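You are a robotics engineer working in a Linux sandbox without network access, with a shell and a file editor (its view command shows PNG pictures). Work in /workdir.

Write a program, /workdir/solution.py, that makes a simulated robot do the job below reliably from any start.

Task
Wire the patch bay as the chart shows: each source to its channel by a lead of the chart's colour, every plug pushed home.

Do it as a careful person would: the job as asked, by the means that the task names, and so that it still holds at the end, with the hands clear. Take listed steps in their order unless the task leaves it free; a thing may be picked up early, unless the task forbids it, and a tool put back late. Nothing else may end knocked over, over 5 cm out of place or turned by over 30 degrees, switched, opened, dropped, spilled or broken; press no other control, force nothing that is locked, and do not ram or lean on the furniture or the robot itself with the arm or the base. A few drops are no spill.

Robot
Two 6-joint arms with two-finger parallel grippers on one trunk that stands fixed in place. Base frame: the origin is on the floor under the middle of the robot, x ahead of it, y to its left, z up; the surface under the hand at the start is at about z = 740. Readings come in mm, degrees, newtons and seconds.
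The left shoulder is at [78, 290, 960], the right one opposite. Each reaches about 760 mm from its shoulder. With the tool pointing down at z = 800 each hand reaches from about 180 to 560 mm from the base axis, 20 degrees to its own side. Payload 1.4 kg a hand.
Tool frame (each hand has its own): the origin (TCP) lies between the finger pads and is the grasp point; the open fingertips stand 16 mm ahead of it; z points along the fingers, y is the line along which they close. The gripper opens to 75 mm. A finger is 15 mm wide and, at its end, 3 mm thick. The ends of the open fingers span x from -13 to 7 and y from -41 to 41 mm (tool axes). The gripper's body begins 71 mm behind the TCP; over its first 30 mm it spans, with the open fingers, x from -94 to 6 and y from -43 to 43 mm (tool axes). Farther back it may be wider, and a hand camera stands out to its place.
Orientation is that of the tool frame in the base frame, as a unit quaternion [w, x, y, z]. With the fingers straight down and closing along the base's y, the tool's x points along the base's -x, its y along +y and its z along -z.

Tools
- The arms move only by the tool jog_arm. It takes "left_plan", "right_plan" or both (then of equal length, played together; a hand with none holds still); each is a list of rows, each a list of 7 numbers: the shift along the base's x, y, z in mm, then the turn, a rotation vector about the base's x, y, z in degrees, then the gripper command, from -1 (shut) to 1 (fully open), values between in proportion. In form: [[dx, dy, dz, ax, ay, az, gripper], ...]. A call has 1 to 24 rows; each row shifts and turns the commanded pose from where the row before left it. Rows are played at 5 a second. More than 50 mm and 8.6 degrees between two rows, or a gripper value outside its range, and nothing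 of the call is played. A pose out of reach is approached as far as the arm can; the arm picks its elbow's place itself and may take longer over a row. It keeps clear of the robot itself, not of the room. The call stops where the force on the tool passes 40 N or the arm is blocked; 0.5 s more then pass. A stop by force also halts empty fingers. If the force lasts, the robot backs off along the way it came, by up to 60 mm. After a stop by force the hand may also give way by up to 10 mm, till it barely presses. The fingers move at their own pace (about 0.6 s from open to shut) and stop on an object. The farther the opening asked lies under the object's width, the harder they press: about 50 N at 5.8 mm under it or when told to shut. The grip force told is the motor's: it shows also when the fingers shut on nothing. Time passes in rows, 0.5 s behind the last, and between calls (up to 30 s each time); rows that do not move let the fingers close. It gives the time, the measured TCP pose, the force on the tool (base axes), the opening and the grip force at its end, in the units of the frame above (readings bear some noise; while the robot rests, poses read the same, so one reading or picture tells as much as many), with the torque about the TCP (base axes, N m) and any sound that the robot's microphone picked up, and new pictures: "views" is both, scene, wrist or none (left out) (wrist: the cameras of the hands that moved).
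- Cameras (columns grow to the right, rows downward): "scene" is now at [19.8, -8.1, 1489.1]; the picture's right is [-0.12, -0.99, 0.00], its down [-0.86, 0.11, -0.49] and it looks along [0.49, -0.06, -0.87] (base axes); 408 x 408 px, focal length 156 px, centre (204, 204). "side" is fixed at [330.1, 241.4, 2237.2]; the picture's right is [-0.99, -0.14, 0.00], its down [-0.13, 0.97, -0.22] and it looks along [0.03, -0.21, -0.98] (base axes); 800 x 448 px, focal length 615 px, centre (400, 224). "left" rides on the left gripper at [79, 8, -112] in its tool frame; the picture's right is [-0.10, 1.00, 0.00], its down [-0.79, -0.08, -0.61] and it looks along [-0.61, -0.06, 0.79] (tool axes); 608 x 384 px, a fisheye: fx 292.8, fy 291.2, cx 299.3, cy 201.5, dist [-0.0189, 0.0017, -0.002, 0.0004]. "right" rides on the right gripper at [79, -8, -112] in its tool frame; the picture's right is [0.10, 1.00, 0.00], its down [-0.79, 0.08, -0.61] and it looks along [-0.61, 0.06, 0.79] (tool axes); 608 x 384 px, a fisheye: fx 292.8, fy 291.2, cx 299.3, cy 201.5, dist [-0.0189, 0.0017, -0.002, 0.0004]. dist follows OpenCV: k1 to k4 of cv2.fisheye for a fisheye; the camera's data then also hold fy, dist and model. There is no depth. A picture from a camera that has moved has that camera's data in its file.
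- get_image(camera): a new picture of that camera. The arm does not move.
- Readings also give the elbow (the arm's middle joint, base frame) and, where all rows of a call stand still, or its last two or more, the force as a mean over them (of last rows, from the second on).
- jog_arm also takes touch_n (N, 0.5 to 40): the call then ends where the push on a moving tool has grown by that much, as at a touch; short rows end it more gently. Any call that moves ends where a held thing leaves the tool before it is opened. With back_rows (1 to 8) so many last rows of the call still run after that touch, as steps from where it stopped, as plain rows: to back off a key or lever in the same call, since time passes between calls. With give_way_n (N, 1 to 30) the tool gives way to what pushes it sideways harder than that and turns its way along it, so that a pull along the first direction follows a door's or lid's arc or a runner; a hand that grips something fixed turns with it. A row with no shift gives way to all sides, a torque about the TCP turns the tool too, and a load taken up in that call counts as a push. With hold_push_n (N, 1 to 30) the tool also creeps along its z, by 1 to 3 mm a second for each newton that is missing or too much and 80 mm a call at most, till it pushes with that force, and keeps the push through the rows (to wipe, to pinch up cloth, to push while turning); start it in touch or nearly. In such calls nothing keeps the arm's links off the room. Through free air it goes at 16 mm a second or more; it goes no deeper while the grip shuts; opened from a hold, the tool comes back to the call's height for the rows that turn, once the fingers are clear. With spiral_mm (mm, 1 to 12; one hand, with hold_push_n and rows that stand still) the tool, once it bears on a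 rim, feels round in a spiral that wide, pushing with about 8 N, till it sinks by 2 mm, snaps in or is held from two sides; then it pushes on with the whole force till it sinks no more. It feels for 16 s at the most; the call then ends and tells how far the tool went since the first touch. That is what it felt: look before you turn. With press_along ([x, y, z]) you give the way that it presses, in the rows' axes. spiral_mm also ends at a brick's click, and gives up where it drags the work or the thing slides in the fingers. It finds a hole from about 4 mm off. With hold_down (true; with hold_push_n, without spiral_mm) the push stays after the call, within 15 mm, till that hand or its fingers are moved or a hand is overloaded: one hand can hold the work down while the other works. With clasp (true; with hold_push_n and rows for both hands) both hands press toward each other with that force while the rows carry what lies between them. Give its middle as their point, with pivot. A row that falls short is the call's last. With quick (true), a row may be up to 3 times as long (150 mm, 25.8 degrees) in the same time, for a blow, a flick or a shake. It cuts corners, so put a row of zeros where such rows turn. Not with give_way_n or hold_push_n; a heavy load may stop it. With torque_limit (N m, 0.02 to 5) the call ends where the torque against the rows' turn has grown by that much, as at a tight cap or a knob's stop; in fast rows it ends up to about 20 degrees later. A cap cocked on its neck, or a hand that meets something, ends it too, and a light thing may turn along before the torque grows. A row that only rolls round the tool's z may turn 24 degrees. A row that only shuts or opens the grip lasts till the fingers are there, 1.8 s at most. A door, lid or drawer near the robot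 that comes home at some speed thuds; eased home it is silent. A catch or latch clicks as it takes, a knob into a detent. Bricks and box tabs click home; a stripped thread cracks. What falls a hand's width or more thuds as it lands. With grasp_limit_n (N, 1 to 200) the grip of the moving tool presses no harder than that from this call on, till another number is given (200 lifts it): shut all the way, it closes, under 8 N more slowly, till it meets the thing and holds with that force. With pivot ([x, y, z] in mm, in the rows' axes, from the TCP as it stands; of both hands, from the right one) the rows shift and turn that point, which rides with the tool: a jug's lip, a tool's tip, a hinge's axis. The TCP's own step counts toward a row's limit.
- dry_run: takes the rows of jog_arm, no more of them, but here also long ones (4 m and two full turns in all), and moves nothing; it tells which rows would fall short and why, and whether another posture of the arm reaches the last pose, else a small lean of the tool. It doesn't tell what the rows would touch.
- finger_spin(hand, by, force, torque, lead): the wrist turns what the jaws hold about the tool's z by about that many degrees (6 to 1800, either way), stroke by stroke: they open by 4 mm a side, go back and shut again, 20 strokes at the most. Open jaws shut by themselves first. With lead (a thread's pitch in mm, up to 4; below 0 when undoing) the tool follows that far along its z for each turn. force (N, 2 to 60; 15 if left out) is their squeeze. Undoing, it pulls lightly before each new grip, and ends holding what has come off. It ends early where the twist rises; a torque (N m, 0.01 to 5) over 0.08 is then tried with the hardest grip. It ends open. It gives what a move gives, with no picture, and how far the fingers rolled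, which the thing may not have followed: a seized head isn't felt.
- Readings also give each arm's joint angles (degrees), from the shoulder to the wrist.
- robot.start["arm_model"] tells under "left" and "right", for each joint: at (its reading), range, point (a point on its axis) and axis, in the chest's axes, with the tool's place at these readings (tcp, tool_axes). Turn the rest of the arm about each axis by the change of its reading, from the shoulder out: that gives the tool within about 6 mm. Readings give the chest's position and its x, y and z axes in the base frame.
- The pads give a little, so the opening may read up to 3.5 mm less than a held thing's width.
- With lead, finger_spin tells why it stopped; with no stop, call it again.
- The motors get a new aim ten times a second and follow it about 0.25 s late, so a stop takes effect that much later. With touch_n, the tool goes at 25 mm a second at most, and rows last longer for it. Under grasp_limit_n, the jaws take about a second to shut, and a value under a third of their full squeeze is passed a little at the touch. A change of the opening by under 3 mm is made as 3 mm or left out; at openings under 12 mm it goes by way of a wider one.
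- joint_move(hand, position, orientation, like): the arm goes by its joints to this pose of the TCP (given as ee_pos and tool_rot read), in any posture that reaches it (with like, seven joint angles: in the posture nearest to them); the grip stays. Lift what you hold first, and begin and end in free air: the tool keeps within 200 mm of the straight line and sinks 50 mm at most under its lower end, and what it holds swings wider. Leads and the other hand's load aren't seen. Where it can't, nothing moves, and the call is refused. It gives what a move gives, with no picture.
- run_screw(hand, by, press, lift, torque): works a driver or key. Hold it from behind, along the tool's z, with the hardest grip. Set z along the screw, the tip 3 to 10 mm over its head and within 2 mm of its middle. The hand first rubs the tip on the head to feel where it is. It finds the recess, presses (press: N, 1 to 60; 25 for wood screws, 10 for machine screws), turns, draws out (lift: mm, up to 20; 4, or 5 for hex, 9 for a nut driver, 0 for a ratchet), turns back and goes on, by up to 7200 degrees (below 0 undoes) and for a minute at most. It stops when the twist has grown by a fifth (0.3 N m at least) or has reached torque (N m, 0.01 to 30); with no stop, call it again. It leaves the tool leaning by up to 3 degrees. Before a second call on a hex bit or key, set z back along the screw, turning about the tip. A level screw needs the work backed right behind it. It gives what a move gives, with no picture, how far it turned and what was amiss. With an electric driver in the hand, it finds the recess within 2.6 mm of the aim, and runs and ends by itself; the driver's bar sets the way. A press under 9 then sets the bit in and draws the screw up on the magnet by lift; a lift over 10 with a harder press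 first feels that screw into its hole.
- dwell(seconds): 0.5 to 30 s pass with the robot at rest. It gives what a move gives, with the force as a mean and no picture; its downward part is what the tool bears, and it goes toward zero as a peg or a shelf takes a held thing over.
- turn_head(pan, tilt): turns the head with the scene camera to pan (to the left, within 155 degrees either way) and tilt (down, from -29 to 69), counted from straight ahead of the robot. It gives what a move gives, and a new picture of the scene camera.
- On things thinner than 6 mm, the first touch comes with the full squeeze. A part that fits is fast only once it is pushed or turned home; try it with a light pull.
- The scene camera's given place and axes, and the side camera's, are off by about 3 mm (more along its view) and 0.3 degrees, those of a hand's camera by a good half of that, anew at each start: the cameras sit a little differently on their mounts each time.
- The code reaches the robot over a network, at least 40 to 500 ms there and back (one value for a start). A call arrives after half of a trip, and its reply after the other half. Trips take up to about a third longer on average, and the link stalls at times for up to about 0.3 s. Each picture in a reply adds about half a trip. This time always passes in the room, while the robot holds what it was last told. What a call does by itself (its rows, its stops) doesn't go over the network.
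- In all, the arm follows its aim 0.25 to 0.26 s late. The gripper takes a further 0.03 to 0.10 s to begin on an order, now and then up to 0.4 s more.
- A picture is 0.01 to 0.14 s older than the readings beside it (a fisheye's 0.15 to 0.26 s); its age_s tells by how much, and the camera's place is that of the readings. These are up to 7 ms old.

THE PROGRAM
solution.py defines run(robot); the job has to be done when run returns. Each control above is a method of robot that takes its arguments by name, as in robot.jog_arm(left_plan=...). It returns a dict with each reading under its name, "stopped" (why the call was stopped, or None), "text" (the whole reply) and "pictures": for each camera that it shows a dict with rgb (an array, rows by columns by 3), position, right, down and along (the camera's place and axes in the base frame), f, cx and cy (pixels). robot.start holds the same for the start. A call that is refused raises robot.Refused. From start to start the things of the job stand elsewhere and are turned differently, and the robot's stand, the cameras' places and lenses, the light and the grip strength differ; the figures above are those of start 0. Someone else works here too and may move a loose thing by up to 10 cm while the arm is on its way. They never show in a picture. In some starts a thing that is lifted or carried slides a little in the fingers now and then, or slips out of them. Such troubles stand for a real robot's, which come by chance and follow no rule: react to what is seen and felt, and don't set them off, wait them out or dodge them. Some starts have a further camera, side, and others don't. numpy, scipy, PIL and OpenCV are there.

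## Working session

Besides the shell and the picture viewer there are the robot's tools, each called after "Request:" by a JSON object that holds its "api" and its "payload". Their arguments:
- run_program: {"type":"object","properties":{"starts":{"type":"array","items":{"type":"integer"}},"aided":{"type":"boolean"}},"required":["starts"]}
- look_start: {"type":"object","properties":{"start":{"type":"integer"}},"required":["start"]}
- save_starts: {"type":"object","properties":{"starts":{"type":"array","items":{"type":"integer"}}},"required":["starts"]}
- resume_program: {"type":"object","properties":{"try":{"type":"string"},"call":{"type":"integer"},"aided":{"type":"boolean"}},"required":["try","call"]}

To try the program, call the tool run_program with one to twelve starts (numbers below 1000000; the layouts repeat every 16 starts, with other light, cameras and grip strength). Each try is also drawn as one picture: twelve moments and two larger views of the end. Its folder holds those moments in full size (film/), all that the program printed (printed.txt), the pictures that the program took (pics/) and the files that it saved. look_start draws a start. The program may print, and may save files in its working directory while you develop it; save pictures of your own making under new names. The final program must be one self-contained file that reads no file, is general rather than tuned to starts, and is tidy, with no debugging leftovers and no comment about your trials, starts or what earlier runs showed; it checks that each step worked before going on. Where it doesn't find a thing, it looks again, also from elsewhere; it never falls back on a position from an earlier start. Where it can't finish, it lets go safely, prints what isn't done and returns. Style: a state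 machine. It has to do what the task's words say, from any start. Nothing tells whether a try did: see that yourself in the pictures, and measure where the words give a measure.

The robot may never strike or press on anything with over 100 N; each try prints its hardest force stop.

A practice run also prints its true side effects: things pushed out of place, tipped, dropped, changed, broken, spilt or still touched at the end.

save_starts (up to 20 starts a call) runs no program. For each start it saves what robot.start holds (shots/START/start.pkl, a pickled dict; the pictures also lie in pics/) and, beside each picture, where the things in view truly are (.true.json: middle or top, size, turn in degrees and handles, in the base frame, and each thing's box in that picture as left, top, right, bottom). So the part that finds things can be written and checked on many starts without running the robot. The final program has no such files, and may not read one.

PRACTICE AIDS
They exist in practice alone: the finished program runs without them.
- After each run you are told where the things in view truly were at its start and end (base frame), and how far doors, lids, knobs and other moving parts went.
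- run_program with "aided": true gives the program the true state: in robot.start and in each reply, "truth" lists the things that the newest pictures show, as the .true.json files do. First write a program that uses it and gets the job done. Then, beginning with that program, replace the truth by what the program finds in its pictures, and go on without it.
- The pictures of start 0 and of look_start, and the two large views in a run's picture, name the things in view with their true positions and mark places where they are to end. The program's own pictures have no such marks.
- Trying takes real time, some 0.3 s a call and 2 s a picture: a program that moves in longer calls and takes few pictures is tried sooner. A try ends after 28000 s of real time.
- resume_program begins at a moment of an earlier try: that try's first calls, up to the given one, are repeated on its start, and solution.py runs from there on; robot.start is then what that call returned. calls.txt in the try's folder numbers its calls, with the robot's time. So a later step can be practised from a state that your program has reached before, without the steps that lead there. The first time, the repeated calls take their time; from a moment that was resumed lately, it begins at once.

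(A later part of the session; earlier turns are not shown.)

```bash
cd /workdir && grep -E "DRY" runs/012_start0/out.txt | cut -c1-260; for s in 0 6; do grep -vE "^\[[0-9]+ [0-9]+s\]   [lr] |DRY" runs/012_start$s/out.txt | cut -c1-200; done; tail -4 runs/012_start3/out.txt | cut -c1-200
```

```text
[11 39s] DRY 330 0 0 room 36 clr 53 right hand would fall short: row 1 (row 1: the arm would meet the other arm; short by 9.0 mm and 1.0 degrees; no clear posture reaches the last pose from here; it does with the tool turned by [8.0, 11
[11 39s] DRY 330 0 40 room 24 clr 72 every row is in reach
[11 39s] DRY 330 -100 -20 room 24 clr 52 every row is in reach
[11 39s] DRY 300 0 0 room 33 clr 23 right hand would fall short: row 1 (row 1: the arm would meet the robot's body; short by 132.0 mm and 8.0 degrees; no clear posture reaches the last pose from here; it does with the tool turned by [8.
[11 39s] DRY 300 0 40 room 19 clr 42 every row is in reach
[11 39s] DRY 300 -100 -20 room 21 clr 22 right hand would fall short: row 1 (row 1: the arm would meet the robot's body; short by 107.0 mm and 7.0 degrees; no clear posture reaches the last pose from here; it does with the tool turned by [4.
[11 39s] DRY 280 0 0 room 31 clr 3 right hand would fall short: row 1 (row 1: the arm would meet the robot's body; short by 135.0 mm and 8.0 degrees; no clear posture reaches the last pose from here)
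[11 39s] DRY 280 0 40 room 17 clr 22 right hand would fall short: row 1 (row 1: the arm would meet the robot's body; short by 133.0 mm and 15.0 degrees; no clear posture reaches the last pose from here; it does with the tool turned by [-
[11 39s] DRY 280 -100 -20 room 19 clr 2 right hand would fall short: row 1 (row 1: the arm would meet the robot's body; short by 113.0 mm and 7.0 degrees; no clear posture reaches the last pose from here; it does with the tool turned by [10
[11 39s] DRY 260 0 0 room 30 clr -17 right hand would fall short: row 1 (row 1: the arm would meet the robot's body; short by 135.0 mm and 8.0 degrees; no clear posture reaches the last pose from here; it does with the tool turned by [8.
[11 39s] DRY 260 0 40 room 14 clr 2 right hand would fall short: row 1 (row 1: the arm would meet the robot's body; short by 137.0 mm and 15.0 degrees; no clear posture reaches the last pose from here; it does with the tool turned by [1
[11 39s] DRY 260 -100 -20 room 17 clr -18 right hand would fall short: row 1 (row 1: the arm would meet the robot's body; short by 113.0 mm and 7.0 degrees; no clear posture reaches the last pose from here)
[11 39s] cal [469.6 -89.8 740. ] -3.266092720945879
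[13 49s] LEADS r(332,-283,103)/(295,-307,99) y(449,-369,95)/(410,-375,98) b(329,-6,116)/(365,10,117) r(492,245,-84)/(532,253,-87) y(455,211,-95)/(414,214,-94) b(288,212,-99)/(328,205,-101) r(293,-292,
[19 66s] PICKED blue [329.1  -6.5 747. ] 116 (42.0, 0, 0) w 11.9 [ 1.  -0.4  1.8] pitch 2.6 yaw -1.6 q 0.68
[27 95s] TIP 3 [-1.5 -1.6  1.7] held [-5.4  0.2  1.4] pitch 1.6 yaw -0.9 q 0.66 dir [3. 3.] bay [471.5 -87.3 793.9] -3.7
[28 98s] TIP 3 [-8.6  1.6  0.6] held [-8.4  0.   1.8] pitch 1.0 yaw -0.6 q 0.65 dir [ 0.9 -0.7] bay [471.4 -87.4 793.7] -3.8
[29 101s] TIP 3 [-6.9 -1.5  0.2] held [-9.6 -0.   2.2] pitch 1.7 yaw -0.2 q 0.65 dir [0.3 0.9] bay [471.5 -87.4 794.2] -3.8
[30 103s] TIP 3 [-6.3  0.2  0.5] held [-10.1  -0.    2.2] pitch 1.3 yaw -0.2 q 0.65 dir [ 0.1 -0.7] bay [471.2 -87.1 794. ] -3.9
[32 107s] TIP 3 [10.6  0.4  2.5] held [-6.9  0.   2. ] pitch 2.8 yaw -0.4 q 0.67 dir [0.4 1.4] bay [467.9 -88.1 791.1] -3.5
[36 118s] TIP 3 [20.3 -0.3  4.2] held [-3.6  0.   1.8] pitch 5.2 yaw -1.2 q 0.71 dir [-1.5  6.5] bay [470.  -89.8 791.1] -3.8
[37 120s] TIP 3 [22.2 -0.3  3.8] held [-3.6  0.   1.7] pitch 4.8 yaw -1.1 q 0.72 dir [-1.2  6. ] bay [471.9 -91.1 792.1] -4.0
[38 123s] TIP 3 [29.8 -0.3  2.1] held [-5.3  0.1  1.6] pitch 2.7 yaw -1.0 q 0.70 dir [-1.8  3.6] bay [472.8 -91.3 792.5] -4.1
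[45 137s] DEPTH 3 33.0635563596482
[46 141s] LEADS r(332,-283,103)/(295,-307,99) r(492,245,-84)/(532,253,-87) y(455,211,-95)/(414,214,-94) b(288,212,-99)/(328,205,-101) r(293,-292,103) y(398,-382,96)/(438,-376,94) r(608,-430,92) b(339,
[46 141s] wanted [ 364.  -183.9  747. ] -43.26609272094588
[51 155s] PICKED blue [ 339.7 -170.2  747. ] -70 (42.0, 0, 10) w 12.7 [-4.9  0.5 -0.2] pitch -1.8 yaw 0.8 q 0.76
[54 164s] TIP 14 [-7.5 -1.3  0.5] held [-12.3   0.2   2.5] pitch -2.4 yaw -1.1 q 0.70 dir [-0.   3.2] bay [471.3 -88.9 794.4] -3.7
[55 167s] TIP 14 [-4.9  0.4  0.2] held [-10.4   0.2   1.9] pitch -2.3 yaw -1.0 q 0.69 dir [ 0.6 -0.1] bay [471.8 -88.8 794.6] -3.8
[57 171s] TIP 14 [ 7.8 -0.3  1.7] held [-12.2   0.2   2.5] pitch -2.2 yaw -1.0 q 0.72 dir [0.2 0. ] bay [468.5 -88.  791. ] -3.3
[61 183s] TIP 14 [18.  -0.4  3.4] held [-9.6  0.1  2.3] pitch -0.3 yaw -1.2 q 0.68 dir [-0.9  4.2] bay [471.7 -89.9 792.8] -3.7
[62 185s] TIP 14 [27.  -0.3  2.3] held [-9.7  0.2  2.1] pitch -1.5 yaw -1.0 q 0.67 dir [-1.5  3.4] bay [473.  -90.2 794.1] -3.8
[63 188s] TIP 14 [28.4 -0.6  2. ] held [-10.8   0.1   2.4] pitch -2.4 yaw -1.2 q 0.71 dir [-2.2  2.4] bay [473.8 -91.  794.5] -3.8
[71 204s] DEPTH 14 32.09721492594508
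[72 207s] LEADS r(332,-283,103)/(295,-307,99) r(492,245,-84)/(532,253,-87) y(455,211,-95)/(414,214,-94) b(288,212,-99)/(328,205,-101) r(293,-292,103) r(608,-430,92) b(511,-389,97) b(551,-392,101) y(43
[11 40s] cal [ 503.  -196.7  740. ] 3.1319939865036033
[13 53s] LEADS y(513,-481,97)/(473,-487,97) b(456,-80,101)/(416,-88,100) r(436,-367,110)/(398,-381,110) y(500,111,-93)/(460,113,-93) b(403,44,-84)/(363,39,-84) r(547,99,-98)
[19 69s] PICKED blue [416.9 -88.2 746.6] 101 (42.0, 0, 0) w 11.9 [-14.6   0.2  -0.7] pitch -11.9 yaw -0.3 q 0.46
[27 101s] TIP 3 [-4.6  1.9 -9.6] held [-11.8   2.   -2.2] pitch -18.9 yaw 1.3 q 0.74 dir [ 3.5 -2.4] bay [ 503.1 -197.5  794.9] 2.8
[28 104s] TIP 3 [-4.8 -0.7  0.1] held [-9.7  1.7 -2.9] pitch -19.2 yaw 1.2 q 0.78 dir [ 0.2 -0.6] bay [ 503.4 -197.2  795.2] 2.8
[30 108s] TIP 3 [ 7.9 -0.5 -2.9] held [-6.1  2.5 -5.1] pitch -19.2 yaw 0.9 q 0.79 dir [ 0.4 -1.8] bay [ 501.6 -195.4  791.8] 3.7
[34 119s] TIP 3 [10.  -0.2 -4.3] held [-4.4  2.6 -6.2] pitch -19.5 yaw 1.1 q 0.84 dir [ 0.7 -2.4] bay [ 502.9 -195.8  791.8] 3.5
[35 121s] TIP 3 [13.9 -0.5 -4.1] held [-0.8  2.7 -7.5] pitch -19.0 yaw 0.6 q 0.83 dir [ 0.  -1.5] bay [ 503.9 -196.   793.1] 3.4
[36 124s] TIP 3 [16.2 -0.6 -4. ] held [ 1.4  2.8 -8.3] pitch -18.7 yaw 0.4 q 0.81 dir [-0.2 -1. ] bay [ 504.8 -196.5  793.7] 3.3
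[37 126s] TIP 3 [17.4 -1.4 -6.4] held [ 1.1  3.  -9.8] pitch -17.4 yaw -0.7 q 0.59 dir [-2.1  0.9] bay [ 505.4 -196.9  794.8] 3.4
[38 128s] TIP 3 [16.7 -1.7 -6.5] held [ 0.3  3.1 -9.8] pitch -16.7 yaw -1.3 q 0.60 dir [-2.9  1.9] bay [ 505.4 -196.8  794.7] 3.3
[45 143s] DEPTH 3 None
[46 148s] LEADS y(500,111,-93)/(460,113,-93) b(403,44,-84)/(363,39,-84) r(547,99,-98) b(453,-162,0)/(406,-296,-44) y(500,-488,94)/(460,-492,94) r(390,-382,108)/(428,-370,110) b(583,-527,96) b(549,-520
[46 148s] wanted [ 408.6 -302.   747. ] -36.86800601349639
[51 162s] PICKED blue [ 406.8 -296.6  746.9] -45 (42.0, 0, 0) w 12.1 [-19.4   0.2   5.4] pitch -3.8 yaw 1.4 q 0.54
[54 172s] TIP 14 [-8.5  1.3 -4.2] held [-14.5   0.5   7.4] pitch -11.6 yaw 2.5 q 0.63 dir [ 1.1 -2.4] bay [ 504.  -197.1  796.2] 3.1
[55 175s] TIP 14 [-4.6  1.4 -4. ] held [-11.1   0.5   6.7] pitch -11.2 yaw 2.7 q 0.70 dir [ 0.5 -0.3] bay [ 504.6 -198.5  796.1] 2.6
[56 178s] TIP 14 [-5.  -2.8 -6.2] held [-5.7  0.5  5.5] pitch -10.0 yaw 2.3 q 0.62 dir [-0.5 -0.3] bay [ 502.4 -198.9  793.4] 2.7
[57 182s] TIP 14 [7.5 0.4 5.6] held [ 6.9  2.1 -0.5] pitch 1.8 yaw 2.5 q 0.65 dir [ 0.4 20.5] bay [ 504.6 -198.6  796.2] 2.7
[58 185s] TIP 14 [-9.3 -1.6 -0. ] held [4.9 2.5 0.2] pitch 1.2 yaw 0.8 q 0.69 dir [-2.8 -1.4] bay [ 505.2 -198.9  794.8] 2.7
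[60 189s] TIP 14 [9.6 0.4 1.3] held [1.8 2.3 1. ] pitch 0.9 yaw 0.0 q 0.70 dir [-3.4 -0.7] bay [ 502.1 -195.3  792.4] 3.3
[64 200s] TIP 14 [10.6  0.6  1.7] held [-0.4  2.1  1.3] pitch -0.4 yaw 0.4 q 0.69 dir [-2.6 -2. ] bay [ 503.8 -195.2  793.7] 3.6
[65 202s] TIP 14 [11.5  0.6  1.3] held [0.4 2.1 1.1] pitch -0.6 yaw 0.4 q 0.68 dir [-2.4 -2.3] bay [ 505.  -195.1  795. ] 3.9
[66 205s] TIP 14 [12.4  0.8  1.4] held [1.1 2.2 1. ] pitch -0.3 yaw 0.6 q 0.70 dir [-1.8 -1.9] bay [ 505.4 -194.9  795.4] 3.9
[67 207s] TIP 14 [12.4  0.8  1.3] held [1.  2.3 0.9] pitch -0.3 yaw 0.5 q 0.68 dir [-2.  -1.9] bay [ 505.5 -194.8  795.6] 3.8
[68 210s] TIP 14 [11.   0.8  1.6] held [-0.3  2.2  1.2] pitch -0.4 yaw 0.4 q 0.70 dir [-2.1 -2.1] bay [ 505.4 -194.9  795.4] 4.0
[75 225s] DEPTH 14 10.874021991528934
[76 229s] LEADS y(500,111,-93)/(460,113,-93) r(547,99,-98) y(513,-486,97)/(473,-490,97) b(404,44,-84)/(364,39,-83) r(398,-383,110)/(436,-369,110) b(454,-161,10) b(563,-514,95)
[12 42s]   l travel/step_aside/travel/move [ 300.5  478.8 1008.2] [15.1 15.  -0. ] lag [-0.7  1.2 -1.4  1.3 -0.7 -0.9] F [-2.3, -3.8, -2.6] w 0.0   
[13 46s]   r survey/look_from/travel/move [348.1  26.1 947.6] [-1.4  4.7 -0.1] lag [ 0.1  1.2 -0.6  0.2 -0.7  0. ] F [-5.39, -6.14, -2.6] w 0.0 PIC  
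[13 46s] LEADS b(366,62,83)/(326,67,83) y(464,216,-95)/(421,226,-97) r(537,266,-92)/(497,263,-91) r(369,-197,82)/(330,-190,82) b(380,234,-101)/(341,239,-104)
[14 53s]   r _run_code/pick/travel/move [367.   58.9 801.7] [83.  41.8  0.1] lag [-0.4  1.2  0.9 -0.9 -0.9 -0.8] F [-0.46, 0.63, 2.24] w 28.0 PIC  
```

```bash
cd /workdir && ls && wc -l src/* && cat src/a_base.py src/b_arm.py
```

```text
pics
runs
shots
solution.py
src
start0
work
  174 src/a_base.py
  276 src/b_arm.py
  129 src/c_plug.py
  147 src/d_bay.py
  188 src/e_table.py
   48 src/f_chart.py
   84 src/g_grip.py
  151 src/h_cell.py
  223 src/i_fitter.py
 1420 total
import itertools

import cv2
import numpy as np
from scipy.optimize import least_squares, linear_sum_assignment
from scipy.spatial.transform import Rotation

# ---------------------------------------------------------------------------
# Sizes of the things, in mm
# ---------------------------------------------------------------------------

TABLE_Z = 740.0
COLUMNS = 9
JACK_PITCH = 44.0
JACK_RING_RADIUS = 8.0
ROW_HEIGHTS = (70.0, 34.0)          # sources above, channels below
BAY_DEPTH, BAY_LENGTH, BAY_HEIGHT = 110.0, 428.0, 99.0
# Bay frame: origin at the foot of the front's middle, x into the bay, z up.
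JACKS = np.array([[0.0, (COLUMNS // 2 - column) * JACK_PITCH, height]
                  for height in ROW_HEIGHTS for column in range(COLUMNS)])

PLUG_RADIUS = 7.0
PLUG_HALF = 17.0                    # half the length of the coloured body
PIN_LENGTH = 30.0
BOOT_LENGTH = 12.0
BOOT_RADII = (4.6, 2.8)
CORD_LENGTH = 270.0
COLOURS = ("red", "blue", "yellow")

UP = np.array([0.0, 0.0, 1.0])


# ---------------------------------------------------------------------------
# Geometry
# ---------------------------------------------------------------------------

def unit(v):
    v = np.asarray(v, float)
    return v / np.maximum(np.linalg.norm(v, axis=-1, keepdims=True), 1e-9)


def turn(vector):
    """Rotation matrix of a rotation vector in degrees."""
    return cv2.Rodrigues(np.radians(np.asarray(vector, float)))[0]


def turn_vector(matrix):
    return np.degrees(Rotation.from_matrix(matrix).as_rotvec())


def heading(yaw):
    return np.array([np.cos(np.radians(yaw)), np.sin(np.radians(yaw)), 0.0])


def yaw_of(v):
    return float(np.degrees(np.arctan2(v[1], v[0])))


def wrap(angle):
    return (angle + 180.0) % 360.0 - 180.0


def attitude(yaw, tilt, roll=0.0):
    """Tool axes: fingers down, swung forward by tilt, leant right by roll, turned by yaw."""
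    return turn([0, 0, yaw]) @ turn([roll, 0, 0]) @ turn([0, -tilt, 0]) @ np.diag([-1.0, 1.0, -1.0])


def angles_of(rotation):
    """The yaw, tilt and roll of an attitude."""
    yaw, roll, pitch = Rotation.from_matrix(rotation @ np.diag([-1.0, 1.0, -1.0])).as_euler("ZXY", degrees=True)
    return np.array([yaw, -pitch, roll])


class Frame:
    """A rigid pose: maps points of its own axes into those of its parent."""

    def __init__(self, origin, axes):
        self.origin, self.axes = np.array(origin, float), np.array(axes, float)

    def __call__(self, points):
        return np.asarray(points, float) @ self.axes.T + self.origin

    def __matmul__(self, other):
        return Frame(self(other.origin), self.axes @ other.axes)

    @property
    def inverse(self):
        return Frame(-self.axes.T @ self.origin, self.axes.T)

    def nudged(self, shift, rotation=(0, 0, 0), about=None):
        """Turned about a point (the origin unless given) and shifted, both in the parent's axes."""
        about, step = self.origin if about is None else about, turn(rotation)
        return Frame(about + step @ (self.origin - about) + shift, step @ self.axes)


def sample(image, uv):
    """Bilinear samples of an image at any array of pixel positions."""
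    flat = np.nan_to_num(uv.reshape(-1, 2), nan=-9.0).astype(np.float32)
    count = len(flat)
    flat = np.pad(flat, ((0, -count % 512), (0, 0))).reshape(-1, 512, 2)
    out = cv2.remap(image, flat, None, cv2.INTER_LINEAR, borderMode=cv2.BORDER_REPLICATE)
    return out.reshape((-1,) + image.shape[2:])[:count].reshape(uv.shape[:-1] + image.shape[2:])


class View:
    """A hand camera's picture and the camera's pose (axes: right, down, along)."""

    def __init__(self, picture, camera):
        self.rgb = np.asarray(picture["rgb"])
        self.focal = np.array([picture["f"], picture.get("fy", picture["f"])], float)
        self.centre = np.array([picture["cx"], picture["cy"]], float)
        self.dist = np.array(picture["dist"], float)
        self.camera = camera
        self.layers = {}

    def placed(self, camera):
        """The same picture with another camera pose."""
        other = object.__new__(View)
        other.__dict__.update(self.__dict__, camera=camera)
        return other

    def mask_hand(self, mount, opening):
        """Note which pixels show the room: those inside the lens's circle and off the gripper."""
        height, width = self.rgb.shape[:2]
        grid = np.stack(np.meshgrid(np.arange(width), np.arange(height)), -1)
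        clear = (np.linalg.norm((grid - self.centre) / self.focal, axis=-1) < 1.02).astype(np.uint8)
        half = opening / 2
        fingers = ((9, half + 5, 19), (-9, half + 5, 19), (9, half + 12, -15), (9, half + 25, -48), (-94, half + 25, -50))
        for part in (fingers, ((9, 46, -56), (9, 52, -110), (-94, 46, -56))):
            corners = self.placed(mount).project([(x, side * y, z) for side in (-1, 1) for x, y, z in part])
            cv2.fillConvexPoly(clear, cv2.convexHull(np.round(corners).astype(np.int32)), 0)
        self.layers["clear"] = clear.astype(np.float32)

    def _stretch(self, theta):
        t, k = theta * theta, self.dist
        return 1 + t * (k[0] + t * (k[1] + t * (k[2] + t * k[3])))

    def project(self, points):
        local = (np.asarray(points, float) - self.camera.origin) @ self.camera.axes
        radius = np.maximum(np.hypot(local[..., 0], local[..., 1]), 1e-9)
        theta = np.minimum(np.arctan2(radius, local[..., 2]), 1.7)
        return self.centre + self.focal * local[..., :2] * (theta * self._stretch(theta) / radius)[..., None]

    def rays(self, uv):
        xy = (np.asarray(uv, float) - self.centre) / self.focal
        bent = np.maximum(np.linalg.norm(xy, axis=-1), 1e-9)
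        theta = bent
        for _ in range(5):
            theta = bent / self._stretch(theta)
        local = np.concatenate([xy * (np.sin(theta) / bent)[..., None], np.cos(theta)[..., None]], -1)
        return local @ self.camera.axes.T

    def shows(self, uv, margin=3):
        """Which pixel positions lie in the picture and inside the lens's circle."""
        height, width = self.rgb.shape[:2]
        return ((uv[..., 0] > margin) & (uv[..., 0] < width - 1 - margin)
                & (uv[..., 1] > margin) & (uv[..., 1] < height - 1 - margin)
                & (np.linalg.norm((uv - self.centre) / self.focal, axis=-1) < 1.02))

    def clear(self, uv):
        """Which pixel positions show the room rather than the gripper."""
        return self.shows(uv) & (sample(self.layers["clear"], uv) > 0.99)

    def layer(self, name):
        """Brightness, or how strongly each pixel has one of the leads' colours."""
        if name not in self.layers:
            smooth = cv2.GaussianBlur(self.rgb.astype(np.float32), (0, 0), 0.6)
            r, g, b = cv2.split(smooth)
            self.layers.update(
                grey=(r + g + b) / 3,
                red=(r - np.maximum(g, b)) / (r + g + 24),
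                blue=(b - r) / (b + r + 24),
                yellow=(g - b) / (g + b + 24) - 1.5 * np.maximum((r - g) / (r + g + 24) - 0.2, 0))
        return self.layers[name]


# ---------------------------------------------------------------------------
# Arms
# ---------------------------------------------------------------------------

class Setback(Exception):
    """A step did not work; the job looks again and plans anew."""


class Chain:
    """An arm's kinematics, from the model that the robot gives."""

    USED = [0, 1, 3, 4, 5, 6]       # of the seven angles in a reading, one never moves

    def __init__(self, start, hand):
        model = start["arm_model"][hand]
        chest = Frame(start["chest position"], np.array(start["chest axes"], float).T)
        self.zero = np.array(model["at"], float)[self.USED]
        self.low, self.high = np.array(model["range"], float)[self.USED].T
        self.points = chest(model["point"])[self.USED]
        self.hinges = unit(np.array(model["axis"], float)[self.USED] @ chest.axes.T)
        u, _, v = np.linalg.svd(chest.axes @ np.array(model["tool_axes"], float).T)
        self.tool = Frame(chest(model["tcp"]), u @ v)

    def links(self, joints):
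        """The tool's pose, and each joint's point and axis."""
        rotation, shift = np.eye(3), np.zeros(3)
        points, hinges = np.empty((6, 3)), np.empty((6, 3))
        for i in range(6):
            points[i], hinges[i] = rotation @ self.points[i] + shift, rotation @ self.hinges[i]
            step = turn(hinges[i] * (joints[i] - self.zero[i]))
            rotation, shift = step @ rotation, step @ (shift - points[i]) + points[i]
        return Frame(shift, rotation) @ self.tool, points, hinges

    def pose(self, joints):
        return self.links(joints)[0]

    def jacobian(self, joints, point=None):
        """Shift of a point on the tool (mm) and turn of the tool (degrees) per degree of each joint."""
        tool, points, hinges = self.links(joints)
        lever = (tool.origin if point is None else point) - points
        return np.vstack([np.radians(np.cross(hinges, lever).T), hinges.T])

    def solve(self, pose):
        """Joint angles, elbow up, for a tool pose; None if it is too far. Limits are not checked.

        The first joint swings the arm's plane, the next three bend in it, and the last two meet
        in the wrist, so the angles follow in closed form.
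        """
        def swing(hinge, a, b):
            return np.degrees(np.arctan2(hinge @ np.cross(a, b), a @ b - (a @ hinge) * (b @ hinge)))

        p, h, change = self.points, self.hinges, pose @ self.tool.inverse
        wrist = p[5] + h[5] * ((p[4] - p[5]) @ h[5])
        goal = change(wrist)
        first = swing(h[0], wrist - p[0], goal - p[0])
        back = turn(-first * h[0])
        rotation, goal = back @ change.axes, back @ (goal - p[0]) + p[0]
        last = rotation @ h[5]
        if abs(last @ h[1]) > 0.9995:
            return None
        sideways = unit(np.cross(last, h[1])) * np.sign(np.cross(h[5], h[1]) @ h[4])
        pitch = swing(h[1], h[4], sideways)
        level = turn(pitch * h[1])
        fifth = swing(h[4], h[5], level.T @ last)
        sixth = swing(h[5], h[4], (level @ turn(fifth * h[4])).T @ rotation @ h[4])
        upper, fore, reach = (v - h[1] * (v @ h[1]) for v in (
            p[2] - p[1], p[3] - p[2], goal - level @ (wrist - p[3]) - p[1]))
        cosine = (reach @ reach - upper @ upper - fore @ fore) / (2 * np.linalg.norm(upper) * np.linalg.norm(fore))
        if abs(cosine) > 1:
            return None
        bend = swing(h[1], upper, fore)
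        third = np.sign(bend) * np.degrees(np.arccos(cosine)) - bend
        second = swing(h[1], upper + turn(third * h[1]) @ fore, reach)
        senses = np.sign(h[1:4] @ h[1])
        return wrap(self.zero + [first, *(senses * [second, third, pitch - second - third]), fifth, sixth])

    def polish(self, joints, pose):
        """Joint angles that meet a pose exactly, from angles that nearly do."""
        for _ in range(2):
            tool = self.pose(joints)
            error = np.concatenate([pose.origin - tool.origin, turn_vector(pose.axes @ tool.axes.T)])
            joints = joints + np.linalg.lstsq(self.jacobian(joints), error, rcond=1e-4)[0]
        return joints


def gap(a, b):
    """Distance (mm) and angle (degrees) between two poses."""
    return np.linalg.norm(b.origin - a.origin), np.linalg.norm(turn_vector(b.axes @ a.axes.T))


class Arm:
    """One soft arm, steered in joint angles so that friction, backlash and give can be made up for."""

    STIFFNESS = np.array([80.0, 80.0, 80.0, 10.0, 10.0, 10.0])      # N m per radian
    FRICTION = np.array([0.48, 1.1, 0.88, 0.8, 0.64, 0.54])         # degrees that a moving joint lags
    BACKLASH = np.array([0.15, 0.1, 0.05, 0.55, 0.6, 1.4])          # degrees that a link trails its motor
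    MARGINS = np.array([4.0, 4.0, 18.0, 4.0, 6.0, 4.0])             # degrees kept from the joints' limits
    LAST_ROOM = -2.5                                                # how far corrections may eat into them
    MOST_LAG = (186.0, 37.0)                                        # more counts as a blocked arm

    def __init__(self, robot, hand):
        self.robot, self.hand, self.side = robot, hand, 1 if hand == "left" else -1
        self.chain = Chain(robot.start, hand)
        self.offsets = np.zeros(6)
        self.lags = np.array([-self.FRICTION, self.FRICTION])
        self.aim = self.reading = self.chain.polish(self.chain.zero, self.read_pose(robot.start))
        self.sense = np.zeros(6)
        self.opening = self.width = robot.start[hand + "_grip_width"]
        self.mount = None
        self.view = None
        self.held = None            # the plug in the fingers, in the tool's frame

    # -- where the arm is

    def read_pose(self, reply):
        w, x, y, z = reply[self.hand + "_tool_rot"]
        return Frame(reply[self.hand + "_ee_pos"], Rotation.from_quat([x, y, z, w]).as_matrix())

    @property
    def joints(self):
        """The best guess of the true joint angles."""
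        return self.reading + self.offsets - self.BACKLASH * np.tanh((self.aim - self.reading) / 0.3)

    @property
    def pose(self):
        return self.chain.pose(self.joints)

    def room(self, pose):
        """Degrees that all joints have to spare in a pose; below zero if it lies beyond the arm."""
        joints = self.chain.solve(pose)
        if joints is None:
            return -90.0
        joints = joints - self.offsets
        return float(np.min(np.minimum(joints - self.chain.low, self.chain.high - joints) - self.MARGINS))

    def solve(self, pose, spare=0.0):
        """True joint angles for a pose, or None if it lies beyond the arm."""
        return self.chain.polish(self.chain.solve(pose), pose) if self.room(pose) > spare else None

    def radial(self, point):
        """The yaw in which the arm reaches a point without turning its wrist."""
        return yaw_of(point - self.chain.points[0])

    def skeleton(self, pose):
        """Points along the forearm, the hand and the camera's bracket in a pose."""
        _, (_, _, elbow, pitch, _, wrist), _ = self.chain.links(self.chain.solve(pose))
        ends = ((elbow, pitch), (pitch, wrist), (wrist, pose([-30, 0, -60])), (wrist, pose([79, 0, -112])))
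        return np.vstack([np.linspace(a, b, 6) for a, b in ends])

    def way(self, direction):
        """Degrees of each joint per mm of straight travel."""
        return np.linalg.solve(self.chain.jacobian(self.joints), np.concatenate([unit(direction), np.zeros(3)]))

    # -- talking to the robot

    def take(self, reply):
        read = self.read_pose(reply)
        self.reading = self.chain.polish(np.array(reply[self.hand + "_joint angles"], float)[Chain.USED], read)
        self.width = reply[self.hand + "_grip_width"]
        if reply["stopped"]:
            self.aim = self.reading
        picture = reply["pictures"].get(self.hand)
        if picture is not None:
            if self.mount is None:
                u, _, v = np.linalg.svd(np.array([picture[k] for k in ("right", "down", "along")], float).T)
                self.mount = read.inverse @ Frame(picture["position"], u @ v)
            self.view = View(picture, self.pose @ self.mount)
            self.view.mask_hand(self.mount, self.width)

    def play(self, aims, rest=1, look=False, opening=None):
        """Send the motors through these aims, one a row, and wait `rest` rows."""
        if opening is not None:
            self.opening = opening
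        grip = float(np.clip(self.opening / 37.5 - 1, -1, 1))
        rows, here = [], self.chain.pose(self.aim)
        for aim in aims:
            distance, angle = gap(here, self.chain.pose(aim))
            for share in np.linspace(0, 1, int(max(distance / 44, angle / 7.5)) + 2)[1:]:
                there = self.chain.pose(self.aim + share * (aim - self.aim))
                rows.append([*map(float, there.origin - here.origin),
                             *map(float, turn_vector(there.axes @ here.axes.T)), grip])
                here = there
            self.aim = aim
        rows += [[0.0] * 6 + [grip]] * (rest + look)
        calls = -(-len(rows) // 24)
        for call in range(calls):
            options = {"views": "wrist"} if look and call == calls - 1 else {}
            part = rows[call * len(rows) // calls:(call + 1) * len(rows) // calls]
            reply = self.robot.jog_arm(**{self.hand + "_plan": part}, **options)
            self.take(reply)
            if reply["stopped"]:
                raise Setback(f"the {self.hand} arm: {reply['stopped']}")

    def look(self):
        self.play([], rest=0, look=True)
        return self.view

    def grip(self, opening, look=False):
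        self.play([], rest=4, look=look, opening=opening)

    # -- moving

    def paced(self, path, speed):
        """Joint angles along a path, one set a row, easing in and out."""
        poses = [self.chain.pose(joints) for joints in path]
        costs = [max(distance / speed, angle / min(7.0, speed / 4), np.abs(b - a).max() / 9)
                 for (distance, angle), a, b in zip(map(gap, poses, poses[1:]), path, path[1:])]
        marks = np.concatenate([[0], np.cumsum(costs)])
        count = int(np.ceil(marks[-1])) + 2
        paces = np.minimum(np.minimum(np.arange(1, count + 1) / 2, (np.arange(count, 0, -1) / 3) ** 1.5), 1)
        stations = np.cumsum(paces) / paces.sum() * marks[-1]
        return np.array([np.interp(stations, marks, column) for column in np.transpose(path)]).T

    def aims_for(self, targets):
        """Motor aims that bring the links to these true angles against friction and backlash."""
        aims, here = [], self.joints
        for target in targets:
            moving = np.abs(target - here) > 0.04
            self.sense = np.where(moving, np.sign(target - here), self.sense)
            here = np.where(moving, target, here)
            lag = np.where(self.sense > 0, self.lags[1], self.lags[0]) * np.abs(self.sense)
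            aims.append(target - self.offsets + self.sense * self.BACKLASH + lag)
        return aims

    def line(self, start, end):
        """Joint angles along a straight line, leaving out what is beyond reach on the way."""
        first, last = angles_of(start.axes), angles_of(end.axes)
        count = int(max(np.linalg.norm(end.origin - start.origin) / 25, np.abs(last - first).max() / 8)) + 1
        poses = [Frame(start.origin + share * (end.origin - start.origin), attitude(*(first + share * (last - first))))
                 for share in np.linspace(0, 1, count + 1)[1:]]
        return [self.solve(pose, self.LAST_ROOM) for pose in poses if self.room(pose) > self.LAST_ROOM]

    def move(self, *poses, speed=40.0, **options):
        """Go in straight lines through poses; only the last one has to be within reach."""
        if self.room(poses[-1]) < self.LAST_ROOM:
            raise Setback(f"the {self.hand} arm can't reach {np.round(poses[-1].origin)}")
        path = [self.joints]
        for start, end in zip((self.pose,) + poses, poses):
            path += self.line(start, end)
        self.play(self.aims_for(self.paced(path, speed)), **options)

    def settle(self, pose, direction, run=8.0, **options):
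        """Come to a pose exactly, by a run-up in which every joint already turns as it will next."""
        target = self.solve(pose, self.LAST_ROOM)
        if target is None:
            raise Setback(f"the {self.hand} arm can't reach {np.round(pose.origin)}")
        way = np.linalg.solve(self.chain.jacobian(target), np.concatenate([unit(direction), np.zeros(3)]))
        sense = np.where(way < 0, -1.0, 1.0)
        back = target - run * way - sense * (0.1 + 0.3 * self.FRICTION + 0.3 * self.BACKLASH)
        there = list(self.paced([self.joints, back], 25.0)[1:])
        ahead = [back + share * (target - back) for share in (0.0, 0.35, 0.65, 0.85, 0.95, 1.0)]
        self.play(self.aims_for(there + ahead), **options)
        lag = self.aim - self.reading
        fair = np.abs(lag - sense * self.FRICTION) < 1.2 * self.FRICTION
        self.lags[(sense[fair] > 0).astype(int), np.flatnonzero(fair)] = lag[fair]

    def press(self, force, point, advance=0.0, rows=4, **options):
        """Bear with a pure force on a point of the tool, expecting it to yield by `advance` mm."""
        way = self.way(force)
        give = np.degrees(np.degrees(self.chain.jacobian(self.joints, point)[:3]).T @ force / 1000 / self.STIFFNESS)
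        give += advance * way + np.where(way > 0, self.lags[1], self.lags[0]) * min(advance, 1.0)
        here = self.chain.pose(self.reading)
        for _ in range(40):
            aim = self.reading + give
            if (np.all(np.array(gap(here, self.chain.pose(aim))) < self.MOST_LAG)
                    and np.all((aim > self.chain.low + 1) & (aim < self.chain.high - 1))):
                break
            give *= 0.97
        self.play(np.linspace(self.aim, self.reading + give, rows + 1)[1:], **options)

    def relax(self, **options):
        """Stop bearing on anything."""
        for rows in (5, 1):
            self.play(np.linspace(self.aim, self.reading, rows + 1)[1:], **(options if rows == 1 else {"rest": 0}))
```

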